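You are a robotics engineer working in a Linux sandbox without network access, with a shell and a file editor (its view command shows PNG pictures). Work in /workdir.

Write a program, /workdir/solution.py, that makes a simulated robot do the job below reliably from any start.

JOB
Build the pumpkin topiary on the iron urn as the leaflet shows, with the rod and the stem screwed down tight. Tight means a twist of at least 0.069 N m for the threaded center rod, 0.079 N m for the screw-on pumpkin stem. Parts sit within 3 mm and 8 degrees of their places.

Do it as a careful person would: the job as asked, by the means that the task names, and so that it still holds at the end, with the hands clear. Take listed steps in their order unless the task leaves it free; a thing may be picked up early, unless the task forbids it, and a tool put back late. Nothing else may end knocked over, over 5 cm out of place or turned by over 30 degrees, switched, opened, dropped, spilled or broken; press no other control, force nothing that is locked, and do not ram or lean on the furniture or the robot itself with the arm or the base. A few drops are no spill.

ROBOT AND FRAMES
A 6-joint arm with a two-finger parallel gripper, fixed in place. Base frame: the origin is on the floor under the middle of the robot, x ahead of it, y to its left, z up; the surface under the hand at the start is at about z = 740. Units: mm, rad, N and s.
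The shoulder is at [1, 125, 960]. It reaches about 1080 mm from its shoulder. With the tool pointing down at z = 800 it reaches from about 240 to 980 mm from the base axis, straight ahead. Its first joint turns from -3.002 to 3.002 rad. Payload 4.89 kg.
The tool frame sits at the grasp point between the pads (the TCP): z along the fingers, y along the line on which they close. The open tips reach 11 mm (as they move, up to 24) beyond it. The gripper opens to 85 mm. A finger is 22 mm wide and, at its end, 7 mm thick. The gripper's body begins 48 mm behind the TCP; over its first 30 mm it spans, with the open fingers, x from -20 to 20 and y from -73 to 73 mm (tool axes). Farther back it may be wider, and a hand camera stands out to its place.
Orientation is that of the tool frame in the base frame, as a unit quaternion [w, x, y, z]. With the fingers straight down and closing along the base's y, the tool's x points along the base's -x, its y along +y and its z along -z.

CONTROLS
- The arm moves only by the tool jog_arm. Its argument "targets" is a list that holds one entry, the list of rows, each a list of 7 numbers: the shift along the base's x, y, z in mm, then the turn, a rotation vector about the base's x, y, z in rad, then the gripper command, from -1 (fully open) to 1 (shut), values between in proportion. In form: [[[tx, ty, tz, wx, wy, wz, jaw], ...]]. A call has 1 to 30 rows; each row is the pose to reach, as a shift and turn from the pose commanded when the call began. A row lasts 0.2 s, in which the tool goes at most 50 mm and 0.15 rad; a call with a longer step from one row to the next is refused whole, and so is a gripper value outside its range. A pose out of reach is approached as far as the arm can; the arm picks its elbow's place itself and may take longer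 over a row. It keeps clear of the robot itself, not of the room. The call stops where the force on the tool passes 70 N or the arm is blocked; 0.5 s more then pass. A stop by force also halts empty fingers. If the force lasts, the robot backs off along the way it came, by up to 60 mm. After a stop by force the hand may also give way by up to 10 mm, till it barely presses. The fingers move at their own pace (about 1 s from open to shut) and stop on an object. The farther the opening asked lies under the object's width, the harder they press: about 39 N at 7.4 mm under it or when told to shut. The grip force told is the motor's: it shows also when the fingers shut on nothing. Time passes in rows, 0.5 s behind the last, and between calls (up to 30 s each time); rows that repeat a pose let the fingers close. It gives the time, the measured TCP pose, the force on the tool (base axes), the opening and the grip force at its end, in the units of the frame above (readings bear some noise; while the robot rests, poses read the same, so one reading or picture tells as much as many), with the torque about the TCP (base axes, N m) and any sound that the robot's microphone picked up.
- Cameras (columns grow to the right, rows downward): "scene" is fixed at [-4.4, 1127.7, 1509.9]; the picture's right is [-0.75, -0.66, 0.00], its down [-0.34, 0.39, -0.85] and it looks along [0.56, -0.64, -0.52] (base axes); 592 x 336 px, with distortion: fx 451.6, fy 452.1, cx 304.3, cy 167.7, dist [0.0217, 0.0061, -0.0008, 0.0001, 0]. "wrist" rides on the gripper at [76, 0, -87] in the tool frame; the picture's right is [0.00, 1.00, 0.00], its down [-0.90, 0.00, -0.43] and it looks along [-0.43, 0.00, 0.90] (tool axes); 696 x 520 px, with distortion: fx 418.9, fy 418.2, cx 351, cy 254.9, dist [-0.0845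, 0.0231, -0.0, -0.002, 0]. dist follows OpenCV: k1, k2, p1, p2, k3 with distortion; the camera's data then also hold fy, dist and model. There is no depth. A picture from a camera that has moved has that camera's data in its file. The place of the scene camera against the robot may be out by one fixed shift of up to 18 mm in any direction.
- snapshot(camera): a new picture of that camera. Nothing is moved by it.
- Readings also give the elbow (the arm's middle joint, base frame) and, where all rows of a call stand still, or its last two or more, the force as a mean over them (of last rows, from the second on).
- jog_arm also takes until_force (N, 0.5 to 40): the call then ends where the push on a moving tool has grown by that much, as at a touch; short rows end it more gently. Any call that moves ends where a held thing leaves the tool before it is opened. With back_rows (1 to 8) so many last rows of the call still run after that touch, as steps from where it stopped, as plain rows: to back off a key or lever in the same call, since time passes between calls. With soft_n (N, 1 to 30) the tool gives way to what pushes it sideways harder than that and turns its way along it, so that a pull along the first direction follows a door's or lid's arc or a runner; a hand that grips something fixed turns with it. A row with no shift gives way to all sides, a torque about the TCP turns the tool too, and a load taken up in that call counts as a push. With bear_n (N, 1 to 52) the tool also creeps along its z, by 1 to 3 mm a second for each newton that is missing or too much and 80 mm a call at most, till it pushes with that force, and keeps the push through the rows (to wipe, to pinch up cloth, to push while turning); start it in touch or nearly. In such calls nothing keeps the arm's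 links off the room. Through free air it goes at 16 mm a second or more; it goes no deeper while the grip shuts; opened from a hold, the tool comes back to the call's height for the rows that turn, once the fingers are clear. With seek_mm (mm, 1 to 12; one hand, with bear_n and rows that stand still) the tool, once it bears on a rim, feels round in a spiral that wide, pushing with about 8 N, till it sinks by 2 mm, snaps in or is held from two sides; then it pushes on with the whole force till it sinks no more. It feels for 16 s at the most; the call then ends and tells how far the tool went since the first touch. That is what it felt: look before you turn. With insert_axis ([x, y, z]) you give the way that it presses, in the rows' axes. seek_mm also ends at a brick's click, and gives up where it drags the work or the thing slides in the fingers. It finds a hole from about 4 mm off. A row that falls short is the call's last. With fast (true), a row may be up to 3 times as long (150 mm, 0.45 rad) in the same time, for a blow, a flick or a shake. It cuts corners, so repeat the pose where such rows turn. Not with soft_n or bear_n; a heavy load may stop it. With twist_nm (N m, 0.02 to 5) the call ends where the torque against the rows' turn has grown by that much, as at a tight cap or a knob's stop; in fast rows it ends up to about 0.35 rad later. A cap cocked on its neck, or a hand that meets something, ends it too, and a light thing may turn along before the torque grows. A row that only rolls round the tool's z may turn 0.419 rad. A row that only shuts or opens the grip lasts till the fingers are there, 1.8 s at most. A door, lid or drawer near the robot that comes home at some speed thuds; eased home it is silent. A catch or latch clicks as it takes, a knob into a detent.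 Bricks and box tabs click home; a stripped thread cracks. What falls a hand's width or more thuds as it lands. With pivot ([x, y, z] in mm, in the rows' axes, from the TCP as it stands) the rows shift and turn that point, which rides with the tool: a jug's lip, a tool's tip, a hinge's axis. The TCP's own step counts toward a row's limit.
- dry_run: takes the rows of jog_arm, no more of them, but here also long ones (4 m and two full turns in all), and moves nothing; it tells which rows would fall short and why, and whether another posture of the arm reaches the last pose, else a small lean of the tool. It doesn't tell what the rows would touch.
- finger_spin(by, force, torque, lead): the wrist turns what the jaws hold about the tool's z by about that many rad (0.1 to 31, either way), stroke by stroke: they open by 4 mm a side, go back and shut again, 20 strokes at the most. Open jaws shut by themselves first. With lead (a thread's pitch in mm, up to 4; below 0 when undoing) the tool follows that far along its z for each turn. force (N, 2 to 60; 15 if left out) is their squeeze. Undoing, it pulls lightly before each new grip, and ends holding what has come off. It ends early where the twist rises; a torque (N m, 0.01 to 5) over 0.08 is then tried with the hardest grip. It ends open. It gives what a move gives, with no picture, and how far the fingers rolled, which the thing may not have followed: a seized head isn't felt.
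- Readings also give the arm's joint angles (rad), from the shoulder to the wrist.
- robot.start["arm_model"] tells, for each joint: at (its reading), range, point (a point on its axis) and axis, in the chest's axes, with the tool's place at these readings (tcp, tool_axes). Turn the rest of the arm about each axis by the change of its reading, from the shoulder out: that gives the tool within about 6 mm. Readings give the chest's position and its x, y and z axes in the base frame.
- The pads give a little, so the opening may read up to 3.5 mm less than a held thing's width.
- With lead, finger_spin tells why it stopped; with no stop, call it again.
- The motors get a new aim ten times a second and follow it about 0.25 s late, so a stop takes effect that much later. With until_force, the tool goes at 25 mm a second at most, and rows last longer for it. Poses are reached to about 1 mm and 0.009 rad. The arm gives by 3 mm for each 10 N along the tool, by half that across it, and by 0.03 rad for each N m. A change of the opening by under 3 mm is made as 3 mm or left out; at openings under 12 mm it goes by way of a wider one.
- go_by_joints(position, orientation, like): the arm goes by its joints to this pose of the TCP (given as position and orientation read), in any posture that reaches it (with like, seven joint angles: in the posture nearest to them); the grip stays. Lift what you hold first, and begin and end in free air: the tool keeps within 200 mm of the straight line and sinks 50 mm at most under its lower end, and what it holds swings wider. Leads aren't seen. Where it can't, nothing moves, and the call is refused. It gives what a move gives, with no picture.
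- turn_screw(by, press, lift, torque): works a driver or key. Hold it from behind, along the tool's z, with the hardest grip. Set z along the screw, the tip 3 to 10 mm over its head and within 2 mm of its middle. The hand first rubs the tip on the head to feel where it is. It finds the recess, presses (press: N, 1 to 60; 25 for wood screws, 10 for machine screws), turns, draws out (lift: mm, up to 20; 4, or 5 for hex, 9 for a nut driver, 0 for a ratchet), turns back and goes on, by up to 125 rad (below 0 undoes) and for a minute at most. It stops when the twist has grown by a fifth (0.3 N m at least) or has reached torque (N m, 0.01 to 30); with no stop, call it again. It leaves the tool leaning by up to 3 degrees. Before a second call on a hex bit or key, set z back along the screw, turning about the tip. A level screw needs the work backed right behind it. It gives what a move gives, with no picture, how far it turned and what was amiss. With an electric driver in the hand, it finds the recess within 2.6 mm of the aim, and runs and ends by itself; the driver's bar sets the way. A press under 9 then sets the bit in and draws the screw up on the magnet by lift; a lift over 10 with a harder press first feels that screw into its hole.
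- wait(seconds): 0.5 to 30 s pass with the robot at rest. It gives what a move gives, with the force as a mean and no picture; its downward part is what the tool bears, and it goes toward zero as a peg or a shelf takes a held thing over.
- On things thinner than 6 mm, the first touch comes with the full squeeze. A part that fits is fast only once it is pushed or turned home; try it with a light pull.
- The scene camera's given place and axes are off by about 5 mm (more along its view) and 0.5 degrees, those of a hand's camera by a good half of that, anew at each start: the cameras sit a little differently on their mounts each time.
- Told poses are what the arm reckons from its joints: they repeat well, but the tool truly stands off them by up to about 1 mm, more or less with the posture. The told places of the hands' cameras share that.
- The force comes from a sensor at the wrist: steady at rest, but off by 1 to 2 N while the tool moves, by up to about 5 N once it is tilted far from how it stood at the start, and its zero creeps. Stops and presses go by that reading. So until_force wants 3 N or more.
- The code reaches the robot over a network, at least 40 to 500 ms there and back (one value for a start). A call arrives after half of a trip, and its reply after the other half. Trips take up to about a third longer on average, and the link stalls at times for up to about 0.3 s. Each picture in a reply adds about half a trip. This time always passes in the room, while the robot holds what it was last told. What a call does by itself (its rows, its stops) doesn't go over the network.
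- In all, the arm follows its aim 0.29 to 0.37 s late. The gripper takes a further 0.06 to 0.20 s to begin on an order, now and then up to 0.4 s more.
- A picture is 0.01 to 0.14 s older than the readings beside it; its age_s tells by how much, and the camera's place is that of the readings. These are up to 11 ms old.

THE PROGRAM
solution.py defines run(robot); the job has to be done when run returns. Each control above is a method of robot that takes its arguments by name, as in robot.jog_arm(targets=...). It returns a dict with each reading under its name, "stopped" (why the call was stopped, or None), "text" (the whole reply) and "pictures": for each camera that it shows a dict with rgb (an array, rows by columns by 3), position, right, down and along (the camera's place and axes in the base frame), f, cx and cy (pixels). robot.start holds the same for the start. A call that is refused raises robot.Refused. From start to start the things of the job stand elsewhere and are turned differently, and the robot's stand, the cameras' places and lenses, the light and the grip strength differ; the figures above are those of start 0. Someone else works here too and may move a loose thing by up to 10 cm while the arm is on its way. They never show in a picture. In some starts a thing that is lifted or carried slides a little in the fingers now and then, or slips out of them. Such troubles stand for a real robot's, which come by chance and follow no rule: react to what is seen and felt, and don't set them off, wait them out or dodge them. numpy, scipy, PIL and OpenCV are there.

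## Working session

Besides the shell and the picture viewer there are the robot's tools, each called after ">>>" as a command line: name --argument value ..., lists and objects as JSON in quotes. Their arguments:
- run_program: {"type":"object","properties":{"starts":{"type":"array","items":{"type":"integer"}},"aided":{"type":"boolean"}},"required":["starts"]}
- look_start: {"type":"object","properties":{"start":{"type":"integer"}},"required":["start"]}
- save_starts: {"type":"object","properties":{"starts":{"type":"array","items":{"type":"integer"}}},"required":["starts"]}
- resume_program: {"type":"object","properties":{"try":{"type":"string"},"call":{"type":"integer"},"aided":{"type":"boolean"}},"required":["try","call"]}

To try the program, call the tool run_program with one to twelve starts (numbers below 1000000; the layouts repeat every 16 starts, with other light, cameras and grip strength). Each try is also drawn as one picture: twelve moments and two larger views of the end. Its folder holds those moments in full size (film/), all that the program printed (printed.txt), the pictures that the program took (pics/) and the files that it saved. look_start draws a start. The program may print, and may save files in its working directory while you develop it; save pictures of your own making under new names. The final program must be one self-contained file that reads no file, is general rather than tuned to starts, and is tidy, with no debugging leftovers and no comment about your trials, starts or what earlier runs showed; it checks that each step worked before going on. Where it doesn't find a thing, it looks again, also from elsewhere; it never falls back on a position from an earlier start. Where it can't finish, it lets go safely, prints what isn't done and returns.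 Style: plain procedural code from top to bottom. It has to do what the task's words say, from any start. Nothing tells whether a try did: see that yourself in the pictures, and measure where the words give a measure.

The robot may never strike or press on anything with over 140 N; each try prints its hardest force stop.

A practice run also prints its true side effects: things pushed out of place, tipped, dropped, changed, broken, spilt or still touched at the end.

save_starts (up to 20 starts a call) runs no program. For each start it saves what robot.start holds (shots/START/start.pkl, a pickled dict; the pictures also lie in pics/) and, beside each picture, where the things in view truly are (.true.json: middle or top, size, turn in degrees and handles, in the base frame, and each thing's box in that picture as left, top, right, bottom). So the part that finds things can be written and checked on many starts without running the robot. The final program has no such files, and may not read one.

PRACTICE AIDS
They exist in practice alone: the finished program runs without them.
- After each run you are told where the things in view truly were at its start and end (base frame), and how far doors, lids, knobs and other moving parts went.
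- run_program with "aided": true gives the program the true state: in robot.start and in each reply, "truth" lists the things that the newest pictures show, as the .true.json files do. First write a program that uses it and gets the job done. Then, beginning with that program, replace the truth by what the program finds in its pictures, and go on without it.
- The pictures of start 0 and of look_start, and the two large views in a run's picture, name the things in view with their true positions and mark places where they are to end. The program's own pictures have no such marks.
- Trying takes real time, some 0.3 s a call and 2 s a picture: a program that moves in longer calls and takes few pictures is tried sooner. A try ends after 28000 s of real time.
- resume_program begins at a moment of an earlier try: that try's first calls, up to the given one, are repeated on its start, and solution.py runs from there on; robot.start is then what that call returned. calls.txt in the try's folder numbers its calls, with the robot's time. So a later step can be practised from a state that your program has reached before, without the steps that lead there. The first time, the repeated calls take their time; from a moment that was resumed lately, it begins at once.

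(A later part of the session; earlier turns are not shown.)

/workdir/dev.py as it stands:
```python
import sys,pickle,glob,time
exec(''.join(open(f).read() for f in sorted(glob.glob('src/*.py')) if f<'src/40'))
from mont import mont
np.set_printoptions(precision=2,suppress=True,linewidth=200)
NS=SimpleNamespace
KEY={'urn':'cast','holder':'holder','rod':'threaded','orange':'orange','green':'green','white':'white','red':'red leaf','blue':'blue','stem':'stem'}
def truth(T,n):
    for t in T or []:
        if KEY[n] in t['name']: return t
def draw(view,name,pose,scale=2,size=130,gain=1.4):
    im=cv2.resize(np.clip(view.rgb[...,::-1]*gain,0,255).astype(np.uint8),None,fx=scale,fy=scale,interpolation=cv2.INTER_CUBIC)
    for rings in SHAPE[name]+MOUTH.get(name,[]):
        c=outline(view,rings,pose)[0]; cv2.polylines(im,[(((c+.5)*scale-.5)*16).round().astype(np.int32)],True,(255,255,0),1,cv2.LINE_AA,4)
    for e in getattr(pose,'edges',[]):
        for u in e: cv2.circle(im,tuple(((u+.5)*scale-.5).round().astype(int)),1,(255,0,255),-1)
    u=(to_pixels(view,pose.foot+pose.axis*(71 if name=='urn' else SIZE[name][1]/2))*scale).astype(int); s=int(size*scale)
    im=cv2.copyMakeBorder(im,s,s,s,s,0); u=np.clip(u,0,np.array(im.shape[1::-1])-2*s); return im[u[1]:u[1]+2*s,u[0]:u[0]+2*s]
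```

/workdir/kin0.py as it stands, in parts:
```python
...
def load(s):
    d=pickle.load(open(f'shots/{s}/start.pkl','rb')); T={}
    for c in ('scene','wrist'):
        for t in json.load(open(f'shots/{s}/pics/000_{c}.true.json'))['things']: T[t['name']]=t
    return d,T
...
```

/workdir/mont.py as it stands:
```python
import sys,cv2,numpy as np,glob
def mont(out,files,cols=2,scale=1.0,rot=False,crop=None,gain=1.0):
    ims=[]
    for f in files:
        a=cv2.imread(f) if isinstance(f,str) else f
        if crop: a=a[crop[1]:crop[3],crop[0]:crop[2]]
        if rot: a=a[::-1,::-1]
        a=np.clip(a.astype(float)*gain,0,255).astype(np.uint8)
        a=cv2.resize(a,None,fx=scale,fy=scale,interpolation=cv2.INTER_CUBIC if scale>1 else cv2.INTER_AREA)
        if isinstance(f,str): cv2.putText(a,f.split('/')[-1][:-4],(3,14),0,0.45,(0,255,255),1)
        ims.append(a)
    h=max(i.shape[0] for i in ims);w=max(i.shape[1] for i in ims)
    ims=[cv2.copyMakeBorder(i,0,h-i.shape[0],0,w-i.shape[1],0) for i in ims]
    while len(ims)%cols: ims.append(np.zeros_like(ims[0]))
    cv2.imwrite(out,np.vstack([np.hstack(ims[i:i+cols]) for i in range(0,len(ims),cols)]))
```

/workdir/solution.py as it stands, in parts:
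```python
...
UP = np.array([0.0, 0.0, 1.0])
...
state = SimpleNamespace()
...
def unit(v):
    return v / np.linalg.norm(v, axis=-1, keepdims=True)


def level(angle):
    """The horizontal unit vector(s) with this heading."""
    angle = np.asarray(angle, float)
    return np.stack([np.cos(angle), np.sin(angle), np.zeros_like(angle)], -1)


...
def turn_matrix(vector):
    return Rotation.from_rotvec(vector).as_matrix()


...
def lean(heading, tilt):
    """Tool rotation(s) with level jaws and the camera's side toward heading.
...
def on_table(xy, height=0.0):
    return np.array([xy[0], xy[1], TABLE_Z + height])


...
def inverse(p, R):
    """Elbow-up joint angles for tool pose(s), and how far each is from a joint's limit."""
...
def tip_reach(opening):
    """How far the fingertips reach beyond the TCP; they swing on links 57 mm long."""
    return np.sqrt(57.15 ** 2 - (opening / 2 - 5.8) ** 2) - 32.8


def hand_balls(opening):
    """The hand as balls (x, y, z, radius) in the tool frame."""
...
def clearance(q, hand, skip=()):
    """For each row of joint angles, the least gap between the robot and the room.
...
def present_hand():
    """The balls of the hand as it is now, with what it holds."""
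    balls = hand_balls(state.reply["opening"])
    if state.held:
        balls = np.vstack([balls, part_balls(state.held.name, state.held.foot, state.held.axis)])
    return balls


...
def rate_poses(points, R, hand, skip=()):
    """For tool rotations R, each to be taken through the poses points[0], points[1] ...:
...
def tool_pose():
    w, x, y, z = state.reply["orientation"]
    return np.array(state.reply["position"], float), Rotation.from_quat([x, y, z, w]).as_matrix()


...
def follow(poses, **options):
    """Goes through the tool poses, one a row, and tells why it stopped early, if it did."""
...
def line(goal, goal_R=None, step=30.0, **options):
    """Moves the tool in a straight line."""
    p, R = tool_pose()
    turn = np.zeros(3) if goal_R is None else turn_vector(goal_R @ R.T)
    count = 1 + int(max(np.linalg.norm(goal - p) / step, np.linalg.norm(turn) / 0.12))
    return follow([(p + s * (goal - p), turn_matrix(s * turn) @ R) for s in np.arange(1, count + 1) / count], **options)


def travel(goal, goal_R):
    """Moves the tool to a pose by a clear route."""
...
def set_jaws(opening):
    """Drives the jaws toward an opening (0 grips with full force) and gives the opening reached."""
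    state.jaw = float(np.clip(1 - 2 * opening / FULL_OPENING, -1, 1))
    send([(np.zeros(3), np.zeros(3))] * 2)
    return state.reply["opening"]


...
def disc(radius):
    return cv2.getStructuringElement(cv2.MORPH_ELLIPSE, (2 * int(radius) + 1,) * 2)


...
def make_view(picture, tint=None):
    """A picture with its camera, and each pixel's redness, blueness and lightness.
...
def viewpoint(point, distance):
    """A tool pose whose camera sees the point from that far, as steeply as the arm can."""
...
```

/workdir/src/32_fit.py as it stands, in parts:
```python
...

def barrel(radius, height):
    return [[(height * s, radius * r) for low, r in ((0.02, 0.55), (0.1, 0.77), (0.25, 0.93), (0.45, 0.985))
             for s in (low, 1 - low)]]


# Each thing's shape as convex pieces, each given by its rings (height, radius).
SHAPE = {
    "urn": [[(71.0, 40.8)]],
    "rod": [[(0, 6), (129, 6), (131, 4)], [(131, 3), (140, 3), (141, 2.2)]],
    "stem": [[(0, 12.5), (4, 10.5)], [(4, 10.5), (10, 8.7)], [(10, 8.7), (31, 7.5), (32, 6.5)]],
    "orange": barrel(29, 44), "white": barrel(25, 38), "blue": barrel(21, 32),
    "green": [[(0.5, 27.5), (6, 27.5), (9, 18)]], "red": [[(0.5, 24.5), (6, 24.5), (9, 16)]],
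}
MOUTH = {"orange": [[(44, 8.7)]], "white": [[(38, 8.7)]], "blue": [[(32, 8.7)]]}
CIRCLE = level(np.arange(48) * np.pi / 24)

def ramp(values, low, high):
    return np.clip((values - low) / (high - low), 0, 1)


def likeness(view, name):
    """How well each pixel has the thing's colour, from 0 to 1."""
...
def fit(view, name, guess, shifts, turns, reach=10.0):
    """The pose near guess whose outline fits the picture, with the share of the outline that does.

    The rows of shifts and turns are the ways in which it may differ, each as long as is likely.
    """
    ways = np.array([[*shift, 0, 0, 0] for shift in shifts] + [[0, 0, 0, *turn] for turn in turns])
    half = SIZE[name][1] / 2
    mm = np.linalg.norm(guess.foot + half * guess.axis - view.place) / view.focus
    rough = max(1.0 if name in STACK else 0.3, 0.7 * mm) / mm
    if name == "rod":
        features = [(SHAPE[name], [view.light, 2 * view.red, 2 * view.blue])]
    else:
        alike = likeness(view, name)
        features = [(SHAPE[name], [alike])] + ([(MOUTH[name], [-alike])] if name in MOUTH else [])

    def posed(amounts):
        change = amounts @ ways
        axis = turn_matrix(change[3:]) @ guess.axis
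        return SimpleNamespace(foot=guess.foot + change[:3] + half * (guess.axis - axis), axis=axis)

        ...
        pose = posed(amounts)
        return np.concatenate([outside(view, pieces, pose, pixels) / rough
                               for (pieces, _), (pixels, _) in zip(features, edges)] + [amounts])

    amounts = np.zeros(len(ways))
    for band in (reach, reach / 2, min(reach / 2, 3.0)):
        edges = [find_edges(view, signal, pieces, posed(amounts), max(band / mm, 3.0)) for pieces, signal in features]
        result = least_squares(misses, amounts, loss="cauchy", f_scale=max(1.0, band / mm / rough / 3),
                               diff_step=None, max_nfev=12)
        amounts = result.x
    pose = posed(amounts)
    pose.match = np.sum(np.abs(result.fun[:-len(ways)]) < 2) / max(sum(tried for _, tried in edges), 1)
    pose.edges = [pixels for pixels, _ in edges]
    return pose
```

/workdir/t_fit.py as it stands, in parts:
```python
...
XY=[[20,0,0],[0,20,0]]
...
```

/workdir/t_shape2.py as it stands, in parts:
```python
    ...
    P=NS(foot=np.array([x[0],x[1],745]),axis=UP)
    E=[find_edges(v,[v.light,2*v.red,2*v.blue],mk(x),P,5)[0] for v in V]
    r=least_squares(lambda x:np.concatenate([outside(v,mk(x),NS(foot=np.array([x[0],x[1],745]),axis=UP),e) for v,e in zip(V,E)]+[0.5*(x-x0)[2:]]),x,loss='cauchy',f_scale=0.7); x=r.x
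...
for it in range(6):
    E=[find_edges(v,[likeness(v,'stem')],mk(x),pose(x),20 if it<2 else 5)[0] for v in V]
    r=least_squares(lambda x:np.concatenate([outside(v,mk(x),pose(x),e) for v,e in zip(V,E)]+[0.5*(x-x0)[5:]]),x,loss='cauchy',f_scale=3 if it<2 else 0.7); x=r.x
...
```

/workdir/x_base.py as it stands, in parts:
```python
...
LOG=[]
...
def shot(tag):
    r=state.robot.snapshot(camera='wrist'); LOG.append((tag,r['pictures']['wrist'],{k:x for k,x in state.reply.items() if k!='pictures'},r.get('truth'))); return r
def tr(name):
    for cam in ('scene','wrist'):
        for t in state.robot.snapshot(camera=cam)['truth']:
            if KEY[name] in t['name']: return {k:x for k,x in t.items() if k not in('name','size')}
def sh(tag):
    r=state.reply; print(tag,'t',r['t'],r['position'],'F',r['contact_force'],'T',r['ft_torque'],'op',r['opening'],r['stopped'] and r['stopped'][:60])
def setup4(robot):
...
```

View /workdir/v/a.png

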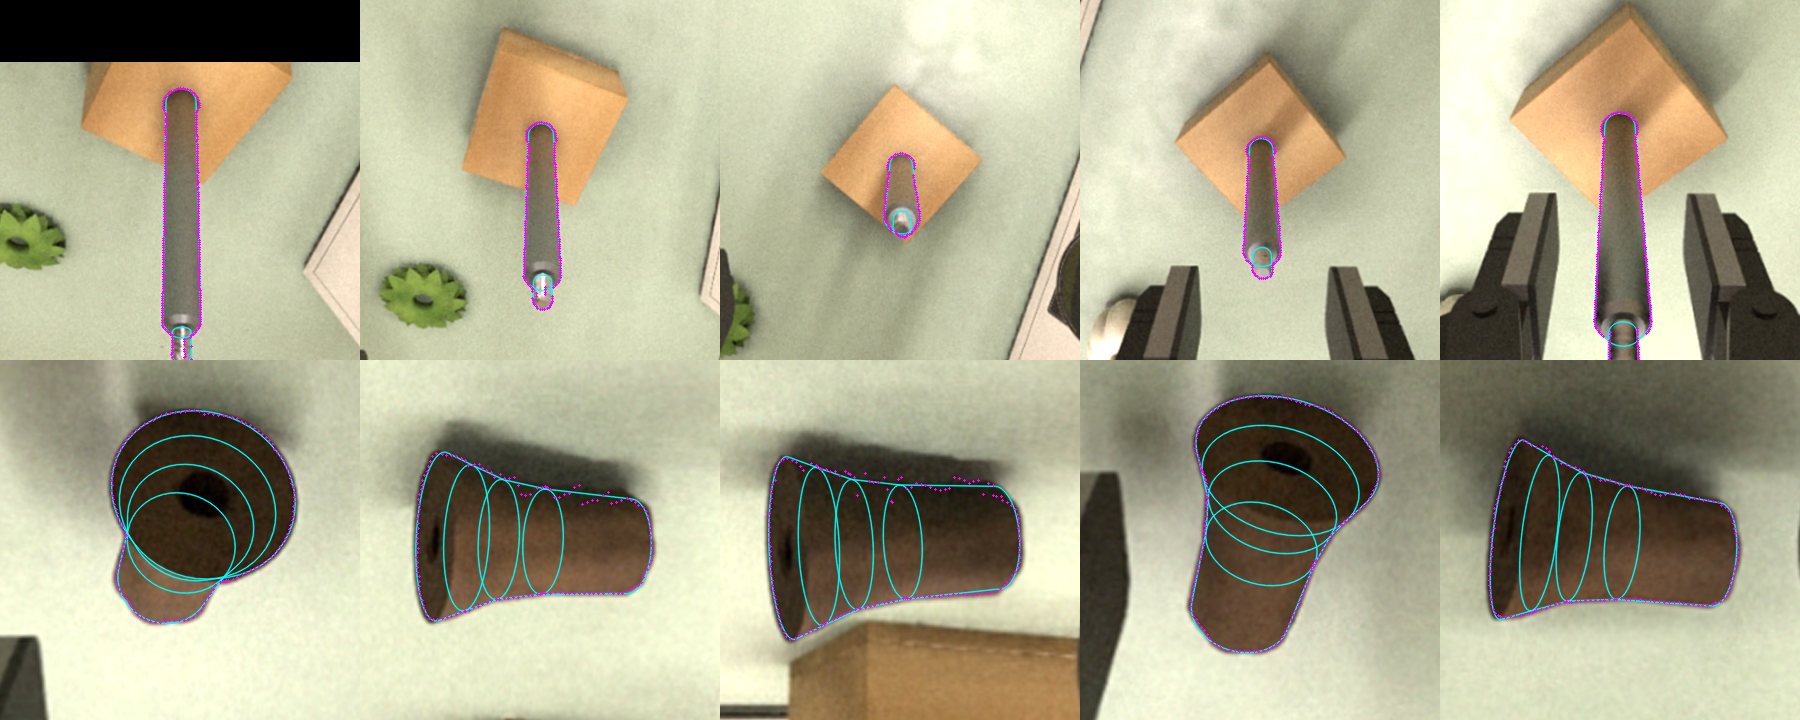

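```bash
cd /workdir && sed -e 's/\[v.light,2\*v.red,2\*v.blue\]/list(np.moveaxis(v.rgb,2,0)\/150)/' -e "s/\[likeness(v,'stem')\]/[likeness(v,'stem')] if it<3 else list(np.moveaxis(v.rgb,2,0)\/150)/" -e 's/20 if it<2 else 5/20 if it<2 else 3/' t_shape2.py > t_shape3.py && python3 t_shape3.py | grep -v '^    '
```

```text
[752.31 132.26 127.34 130.44   3.75   2.85 139.14   1.02   5.85] 0.31930772747912783
[752.49 132.09 745.  ] 0.9344262295081968
[752.16 132.78 745.  ] 0.9294117647058824
[751.98 133.37 745.  ] 0.872093023255814
[752.38 132.17 745.  ] 0.9626865671641791
[752.46 131.95 745.  ] 0.9094650205761317
[617.91 117.11 750.06   1.31   0.14  12.3   10.8    8.97   8.12   7.59  30.86] [74.9   7.77] 0.36575090312680913
[613.86 102.1  752.22] [ 0.25  0.96 -0.14] 0.9124087591240876
[614.09 102.26 752.22] [ 0.28  0.95 -0.14] 0.7741935483870968
[614.86 101.29 752.22] [ 0.19  0.97 -0.14] 0.8048780487804879
[613.56 101.24 752.22] [ 0.26  0.96 -0.14] 0.9230769230769231
[613.72 101.87 752.22] [ 0.24  0.96 -0.14] 0.8963414634146342
```

```bash
cd /workdir && python3 - <<'EOF'
s=open('src/32_fit.py').read()
a=s.index('def barrel'); b=s.index('CIRCLE =')
s=s[:a]+'''def barrel(radius, height):
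    return [[(height * s, radius * r) for low, r in ((0.0, 0.5), (0.07, 0.79), (0.2, 0.92), (0.4, 0.98))
             for s in (low, 1 - low)]]


# Each thing's shape as convex pieces, each given by its rings (height, radius).
SHAPE = {
    "urn": [[(71.0, 40.8)]],
    "rod": [[(0, 5.85), (127.3, 5.85), (130.5, 3.8)], [(130.5, 2.85), (139.2, 2.85), (140.6, 2.0)]],
    "stem": [[(0, 12.3), (4, 10.8)], [(4, 10.8), (9, 9.0)], [(9, 9.0), (16, 8.1)], [(16, 8.1), (31, 7.6)]],
    "orange": barrel(29, 44), "white": barrel(25.3, 38), "blue": barrel(21, 32),
    "green": [[(0, 21), (3, 28.4), (5, 28.4), (9, 21)]], "red": [[(0, 20), (3, 25.5), (5, 25.5), (9, 20)]],
}
MOUTH = {"orange": [[(44, 8.4)]], "white": [[(38, 8.6)]], "blue": [[(31.7, 8.4)]]}
'''+s[b:]
a=s.index('    if name == "rod":\n        features'); b=s.index('    def posed')
s=s[:a]+'''    colours = list(np.moveaxis(view.rgb, 2, 0) / np.percentile(view.rgb, 75))
    alike = likeness(view, name)
    features = [(SHAPE[name], colours if name == "rod" else [alike])]
    if name in MOUTH:
        shade = ramp(cv2.dilate(view.light, disc(2.5 / mm)) - view.light, 0.05, 0.4)
        features.append((MOUTH[name], [shade if name == "white" else -alike]))

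'''+s[b:]
s=s.replace('''        amounts = result.x
''','''        amounts = result.x
        if name == "stem" and band < reach:
            features = [(SHAPE[name], colours)]
''').replace("diff_step=None, ","")
open('src/32_fit.py','w').write(s)
EOF
python3 t_fit.py | grep -v look; cat >> x_base.py <<'EOF'
X4=np.array([-1.18,-31.57,-112.92,0.91,-0.63,-0.21]); TINT=[None]
def see(tag):
    r=shot(tag); v=make_view(r['pictures']['wrist'],TINT[0]); TINT[0]=v.tint; v.place=tool_pose()[0]+v.axes@X4[:3]; v.axes=v.axes@turn_matrix(X4[3:6]/100); return v
def about(axis,a,dz):
    p,R=tool_pose(); n=1+int(abs(a)/0.135)
    return [(axis+turn_matrix(s*a*UP)@(p-axis)+s*dz*UP,turn_matrix(s*a*UP)@R) for s in np.arange(1,n+1)/n]
np.set_printoptions(precision=2,suppress=True,linewidth=200)
EOF
cat > x_stem2.py <<'EOF'
UNDER=True
def run(robot):
  try:
    setup4(robot); NS=SimpleNamespace; XY=[[20,0,0],[0,20,0]]
    c=np.array([605.,111,750.1]); a=level(np.radians(33))*np.cos(.137)-UP*np.sin(.137); st=NS(foot=c-16*a,axis=a); state.things['stem']=st
    travel(*viewpoint(c,200)); st=fit(see(('look',)),'stem',st,XY,[0.5*UP]); print(st.foot,st.axis,st.match); state.things['stem']=st
    h=np.arctan2(st.axis[1],st.axis[0]); R=lean(h,np.radians(-42)) if UNDER else lean(h+np.pi,np.radians(48))
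    corner=on_table(st.foot+25*st.axis,1.5); p=corner-R[:,2]*tip_reach(16)+11*np.sign(R[2,0])*R[:,0]
    set_jaws(40); print(inverse(p,R),clearance(inverse(p,R)[0],present_hand(),('stem',)))
    travel(p+50*UP,R); f=fit(see(('hover',)),'stem',st,XY,[0.5*UP]); print(f.foot,f.axis,f.match)
    line(p,R,step=5,until_force=6); sh('down'); set_jaws(0); sh('grip')
    f=fit(see(('gripped',)),'stem',st,[[3,0,0],[0,3,0],[0,0,1]],0.15*np.eye(3),5); print(f.foot,f.axis,f.match,tr('stem'))
    pp,RR=tool_pose(); state.things.pop('stem'); state.held=NS(name='stem',foot=RR.T@(f.foot-pp),axis=RR.T@f.axis); print(state.held)
    line(p+50*UP,R)
    def inhand(tag):
        v=see((tag,)); pp,RR=tool_pose(); g=fit(v,'stem',NS(foot=pp+RR@state.held.foot,axis=RR@state.held.axis),3*RR.T,0.15*RR.T,5)
        state.held=NS(name='stem',foot=RR.T@(g.foot-pp),axis=RR.T@g.axis); print(tag,state.held.foot,state.held.axis,g.match,g.foot,g.axis,tr('stem')); return v
    inhand('lifted')
    H=np.radians(np.arange(0,360,5)); top=np.array([524.1,263,953.])
    def poses():
        R0=Rotation.align_vectors([UP],[state.held.axis])[0].as_matrix(); R=turn_matrix(np.outer(H,UP))@R0; return top+8*UP-R@state.held.foot,R
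    p,R=poses(); gap,cost=rate_poses([p],R,hand_balls(30),('rod','blue')); ok=gap>10
    ok=np.all([np.roll(ok,k) for k in range(20)],0); i=np.argmax(np.where(ok,-cost,-99)); p,R=p[i],R[i]; print(ok.sum(),i)
    back=p-40*unit(R[:,2]*[1,1,0]); travel(back+10*UP,R); v=inhand('back'); u=fit(v,'urn',state.things['urn'],XY,[]); print(u.foot,u.match)
    R=Rotation.align_vectors([UP],[R@state.held.axis])[0].as_matrix()@R; p0=top+8*UP-R@state.held.foot
    line(p0,R); line(p0,R); inhand('over')
    for off in ([4,0],[0,-3],[-2.5,0],[0,2],[1.5,0],[0,0]):
        p=p0+[*off,0]; line(p,R); line(p,R)
        line(p-16*UP,R,step=1.0,until_force=4); r=state.reply; print(off,'d',(tool_pose()[0]-p0).round(1),'F',r['contact_force'],tr('stem'),tr('urn')['centre'])
        s=line(tool_pose()[0]+6*UP,R,step=1.0,until_force=4)
        if s: sh('held'); break
        line(p,R)
    inhand('set')
    follow(about(top,-1.5,-0.25),twist_nm=0.1); sh('turned'); print(tr('stem'),tr('urn'))
    set_jaws(36); state.held=None; line(tool_pose()[0]+40*UP); see(('left',)); print(tr('stem'))
  finally:
    pickle.dump(LOG,open('log.pkl','wb'))
EOF
cat src/0* src/1* src/2* src/3* x_base.py x_stem2.py > solution.py
```

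```text
[525.74 260.41 740.  ] 0.952054794520548 0.027407169342041016
[523.6  264.69 740.  ] 0.9072164948453608 0.02560138702392578
[520.68 260.89 740.  ] 0.9278350515463918 0.030498504638671875
[524.34 265.55 740.  ] 1.0 0.024094581604003906
[526.57 261.4  740.  ] 0.8958333333333334 0.025383949279785156
[520.1  260.96 740.  ] 1.0 0.023386478424072266
[  -0.55  -30.89 -110.22]
[  -1.18  -31.57 -112.92    0.91   -0.63   -0.21  524.1   262.97  739.54] [-0.63 -0.68 -2.7 ] 0.28615971496719794 0.09128379821777344
('hover', 'rod') [0.18 0.51 0.  ] 0.81  free [-3.32  5.87  3.64] [ 1.92 -3.39] 0.92
('around', 'rod') [ 0.46 -0.06  0.  ] 0.8  free [ 0.04  0.32 -0.28] [-0.1  -0.03] 0.8
('gripped', 'rod') [ 1.73 -2.44  0.  ] 0.32  free [-3.1   6.08 19.21] [ 5.6  -9.73] 0.57
('hover', 'orange') [0.24 0.27 0.  ] 0.91  free [0.13 0.32 0.06] [-0.23 -0.53] 0.91
('around', 'orange') [-0.19  0.21  0.  ] 0.92  free [ 0.03  0.1  -0.46] [ 0.07 -0.24] 0.94
('gripped', 'orange') [-0.24  0.11  0.  ] 0.88  free [-0.26  0.07  0.65] [ 0.21 -0.03] 0.87
('hover', 'green') [-0.06  0.19  0.  ] 1.0  free [ 0.03  0.01 -0.36] [-2.39 -1.3 ] 1.0
('around', 'green') [-0.19  0.19  0.  ] 1.0  free [-0.08 -0.03 -0.09] [-5.42 -1.88] 0.99
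('gripped', 'green') [ 0.29 -0.01  0.  ] 0.99  free [-0.04 -0.07  0.23] [-3.17 -4.23] 1.0
('hover', 'white') [-0.67  1.39  0.  ] 0.98  free [-0.01 -0.22  1.29] [0.06 0.35] 0.96
('around', 'white') [-0.74  1.47  0.  ] 0.9  free [ 0.17 -0.43 -0.1 ] [-0.38  0.92] 0.9
('gripped', 'white') [-0.65  0.61  0.  ] 0.88  free [ 0.78  0.43 -1.48] [-1.42 -0.52] 0.91
('hover', 'red') [-0.68  0.71  0.  ] 1.0  free [0.01 0.07 1.36] [ 0.24 -2.85] 1.0
('around', 'red') [-0.46  0.74  0.  ] 1.0  free [0.01 0.   0.25] [-0.05 -1.13] 1.0
('gripped', 'red') [-0.31  0.9   0.  ] 0.96  free [ 0.02 -0.08  1.33] [0.37 5.98] 0.96
('hover', 'blue') [-0.57  1.06  0.  ] 0.99  free [-0.22  0.41  0.28] [ 0.51 -0.98] 0.99
('around', 'blue') [-0.45  1.12  0.  ] 0.97  free [-0.18  0.57  0.19] [ 0.41 -1.3 ] 0.98
('gripped', 'blue') [-0.61  1.01  0.  ] 0.92  free [-0.05  0.62  1.69] [ 0.27 -1.54] 0.93
```

>>> resume_program --try "013_start4" --call 221 --aided true

```text
start 4: the program ran to its end; ended at 526 s after 77 calls; force stops 0; side effects: none; picture: runs/017_start4/film.png
truly, at the start (base frame, mm): cast iron urn middle [524.0, 262.0, 780.0], turned -111.0 degrees; large orange stacking pumpkin middle [633.0, 563.0, 762.0], turned 40.0 degrees; green leaf collar middle [674.0, -2.0, 744.0], turned 133.0 degrees; medium white stacking pumpkin middle [757.0, 286.0, 759.0], turned -68.0 degrees; red leaf collar middle [675.0, 316.0, 744.0], turned 108.0 degrees; small blue stacking pumpkin middle [611.0, 464.0, 756.0], turned -52.0 degrees; threaded center rod middle [752.0, 132.0, 815.0], turned -110.0 degrees; screw-on pumpkin stem middle [605.0, 111.0, 750.0], turned 89.0 degrees
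truly, at the end (base frame, mm): cast iron urn middle [524.0, 262.0, 780.0], turned -111.0 degrees; large orange stacking pumpkin middle [525.0, 262.0, 834.0], turned -16.0 degrees; green leaf collar middle [525.0, 262.0, 860.0], turned 18.0 degrees; medium white stacking pumpkin middle [524.0, 262.0, 884.0], turned -22.0 degrees; red leaf collar middle [524.0, 262.0, 907.0], turned 138.0 degrees; small blue stacking pumpkin middle [524.0, 262.0, 928.0], turned -12.0 degrees; threaded center rod middle [524.0, 262.0, 882.0], turned -50.0 degrees; screw-on pumpkin stem middle [664.0, 164.0, 756.0], turned 45.0 degrees; rod holder middle [754.0, 131.0, 757.0], turned -110.0 degrees; topiary leaflet middle [942.0, 216.0, 873.0], turned -86.0 degrees
 -0.05] op 16.6 None
[598.73 107.73 752.65] [ 0.86  0.52 -0.04] 0.6746031746031746 {'centre': [605.0, 111.0, 750.0], 'yaw': 90.0, 'tilt': 98, 'foot_top_z': [733.0, 767.0]}
namespace(name='stem', foot=array([-8.69,  0.4 , 27.64]), axis=array([ 0.77, -0.02, -0.64]))
lifted [-19.9   -0.6   39.18] [ 0.87  0.02 -0.5 ] 0.6131386861313869 [584.85 100.14 800.68] [ 0.85  0.49 -0.21] {'centre': [605.0, 111.0, 799.0], 'yaw': 92.0, 'tilt': 97, 'foot_top_z': [782.0, 816.0]}
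36 68
back [-21.17   1.15  40.85] [ 0.88 -0.04 -0.47] 0.5323741007194245 [561.98 251.23 968.87] [-0.05 -0.05  1.  ] {'centre': [566.0, 248.0, 994.0], 'yaw': -31.0, 'tilt': 5, 'foot_top_z': [977.0, 1011.0]}
[524.26 262.32 740.  ] 0.18023255813953487
over [-9.84  0.62 28.49] [ 0.78 -0.02 -0.62] 0.5826771653543307 [529.33 261.74 977.01] [ 0.18 -0.03  0.98] {'centre': [529.0, 261.0, 986.0], 'yaw': -32.0, 'tilt': 7, 'foot_top_z': [968.0, 1004.0]}
[4, 0] d [  3.7   0.1 -15.4] F [-0.4, -1.2, -1.0] {'centre': [533.0, 261.0, 971.0], 'yaw': -32.0, 'tilt': 7, 'foot_top_z': [953.0, 989.0]} [524.0, 262.0, 780.0]
[0, -3] d [ -0.1  -3.1 -16.3] F [-0.5, -1.6, -0.7] {'centre': [529.0, 258.0, 970.0], 'yaw': -32.0, 'tilt': 7, 'foot_top_z': [952.0, 988.0]} [524.0, 262.0, 780.0]
[-2.5, 0] d [ -2.8   0.3 -16.4] F [-0.6, -1.3, -0.9] {'centre': [526.0, 261.0, 970.0], 'yaw': -32.0, 'tilt': 7, 'foot_top_z': [952.0, 988.0]} [524.0, 262.0, 780.0]
[0, 2] d [ -0.3   2.1 -15.4] F [-0.6, -1.3, -1.2] {'centre': [529.0, 263.0, 971.0], 'yaw': -32.0, 'tilt': 7, 'foot_top_z': [953.0, 989.0]} [524.0, 262.0, 780.0]
[1.5, 0] d [  1.8  -0.1 -15.7] F [-0.6, -1.1, -0.8] {'centre': [531.0, 261.0, 970.0], 'yaw': -32.0, 'tilt': 7, 'foot_top_z': [952.0, 988.0]} [524.0, 262.0, 780.0]
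[0, 0] d [  0.3   0.5 -16. ] F [-0.7, -1.0, -1.2] {'centre': [529.0, 261.0, 970.0], 'yaw': -32.0, 'tilt': 7, 'foot_top_z': [952.0, 988.0]} [524.0, 262.0, 780.0]
set [-18.52   0.78  37.51] [ 0.86 -0.03 -0.51] 0.5357142857142857 [525.26 262.65 964.71] [ 0.05 -0.02  1.  ] {'centre': [528.0, 261.0, 986.0], 'yaw': -33.0, 'tilt': 7, 'foot_top_z': [968.0, 1004.0]}
turned t 522.0 [546.9, 251.2, 999.4] F [-0.4, -1.8, -0.9] T [0.29, 0.12, -0.12] op 16.6 stopped in row 3: the torque grew by the amount asked; the c
{'centre': [528.0, 260.0, 986.0], 'yaw': -39.0, 'tilt': 7, 'foot_top_z': [968.0, 1004.0]} {'centre': [524.0, 262.0, 780.0], 'yaw': -111.0, 'tilt': 0, 'foot_top_z': [740.0, 820.0]}
{'centre': [664.0, 164.0, 756.0], 'yaw': 45.0, 'tilt': 0, 'foot_top_z': [740.0, 772.0]}
```

```bash
cd /workdir && head -8 runs/017_start4/printed.txt; python3 -c "
import pickle
from mont import mont
L=pickle.load(open('runs/017_start4/log.pkl','rb'))
print([l[0] for l in L])
mont('v/a.png',[l[1]['rgb'][:,:,::-1] for l in L],4,1.5,gain=1.5,crop=(200,150,510,490))
"
```

```text
[591.64 103.94 752.29] [ 0.85  0.5  -0.14] 1.0
(array([0.1 , 0.85, 1.34, 1.51, 1.86, 2.81]), np.float64(0.11067564552924525)) [-2.29]
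[590.31 102.92 752.29] [ 0.86  0.49 -0.14] 0.9861111111111112
down t 432.1 [620.0, 120.7, 767.1] F [-0.5, -1.1, 0.4] T [0.21, -0.08, -0.08] op 39.6 None
grip t 434.1 [620.1, 120.7, 767.3] F [-0.3, -0.4, 0.6] T [0.16, -0.04, -0.05] op 16.6 None
[598.73 107.73 752.65] [ 0.86  0.52 -0.04] 0.6746031746031746 {'centre': [605.0, 111.0, 750.0], 'yaw': 90.0, 'tilt': 98, 'foot_top_z': [733.0, 767.0]}
namespace(name='stem', foot=array([-8.69,  0.4 , 27.64]), axis=array([ 0.77, -0.02, -0.64]))
lifted [-19.9   -0.6   39.18] [ 0.87  0.02 -0.5 ] 0.6131386861313869 [584.85 100.14 800.68] [ 0.85  0.49 -0.21] {'centre': [605.0, 111.0, 799.0], 'yaw': 92.0, 'tilt': 97, 'foot_top_z': [782.0, 816.0]}
[('look',), ('hover',), ('gripped',), ('lifted',), ('back',), ('over',), ('set',), ('left',)]
```

View /workdir/v/a.png

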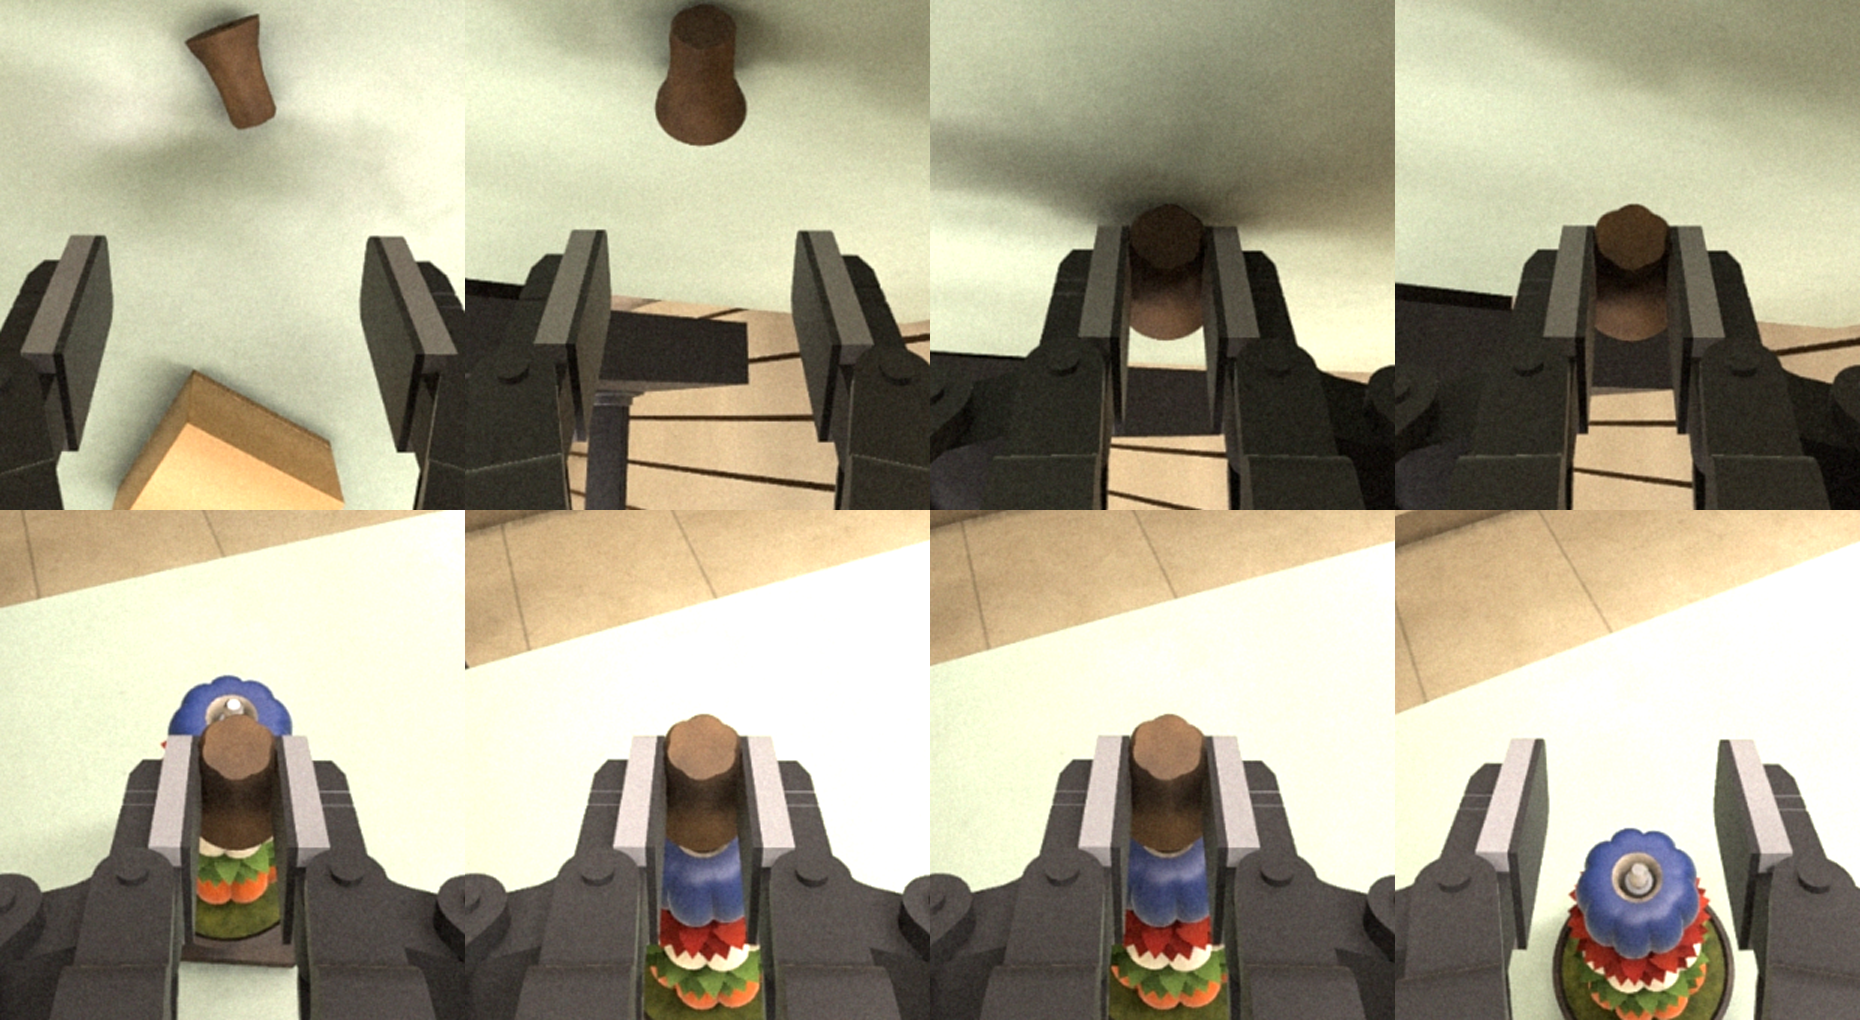

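```bash
cd /workdir && ls runs/017_start4/pics | head -8; cat runs/017_start4/pics/$(ls runs/017_start4/pics | grep json | head -1); echo; grep -A12 'stroke 3[0-9]' runs/013_start4/printed.txt | head -20; du -sh runs; df -h . | tail -1
```

```text
262_scene.json
262_scene.png
265_wrist.json
265_wrist.png
269_wrist.json
269_wrist.png
272_wrist.json
272_wrist.png
{"position": [143.1, 1165.1, 1558.2], "right": [-0.9127, -0.4086, 0.0], "down": [-0.2304, 0.5147, -0.8258], "along": [0.3374, -0.7537, -0.564], "f": 451.6, "cx": 304.3, "cy": 167.7, "fy": 452.1, "dist": [0.0217, 0.0061, -0.0008, 0.0001, 0], "model": "radial", "age_s": 0.085}
stroke 33.60 t 216.1 [524.7, 263.1, 929.0] F [0.8, -1.7, -0.6] T [-0.11, -0.08, 0.02] op 11.5 None
regrip t 230.7 [524.9, 262.7, 928.8] F [-1.0, -2.0, -0.8] T [-0.12, -0.08, 0.0] op 11.8 None
stroke 37.51 t 238.9 [523.2, 263.5, 928.2] F [-0.7, 0.9, -0.7] T [-0.07, -0.09, -0.09] op 11.8 stopped in row 15: the torque grew by the amount asked; the 
0.13 0.13 0.13 0.14 {'name': 'threaded center rod', 'centre': [524.0, 262.0, 882.0], 'size': [12.0, 12.0, 141.0], 'yaw': -50.0, 'tilt': 0, 'foot_top_z': [812.0, 953.0]}
open t 245.3 [523.3, 263.8, 928.2] F [-0.4, 0.4, -0.7] T [-0.07, -0.06, 0.01] op 31.4 None
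choose gap 27.0 cost 3.2 n 30
down t 262.3 [628.4, 565.0, 765.6] F [1.0, 1.5, -0.8] T [-0.17, 0.03, -0.24] op 80.3 None
grip t 264.4 [628.2, 565.0, 765.9] F [0.7, 1.4, -0.4] T [-0.14, 0.06, -0.22] op 57.4 None
lift t 266.4 [628.5, 564.6, 826.4] F [1.0, 1.4, -2.2] T [-0.16, -0.02, -0.24] op 57.4 None
choose gap 37.2 cost 1.9 n 67
over t 272.9 [522.3, 266.7, 988.0] F [1.0, 0.5, -1.6] T [-0.08, 0.09, -0.22] op 57.4 None
entered t 276.1 [523.1, 267.4, 963.0] F [1.1, 0.6, -0.8] T [-0.01, 0.12, -0.23] op 57.4 None
seated t 283.5 [523.5, 267.2, 837.7] F [1.5, 0.4, 0.4] T [-0.02, 0.09, -0.22] op 57.4 stopped in row 11: the force on the tool changed by as much 
   dz [ 0.7  0.1 -0.2]
open t 285.4 [523.5, 267.2, 837.7] F [1.1, 0.2, -0.1] T [0.01, 0.11, -0.22] op 69.6 None
353M	runs
/dev/vda        252G  2.0G   80G   3% /
```

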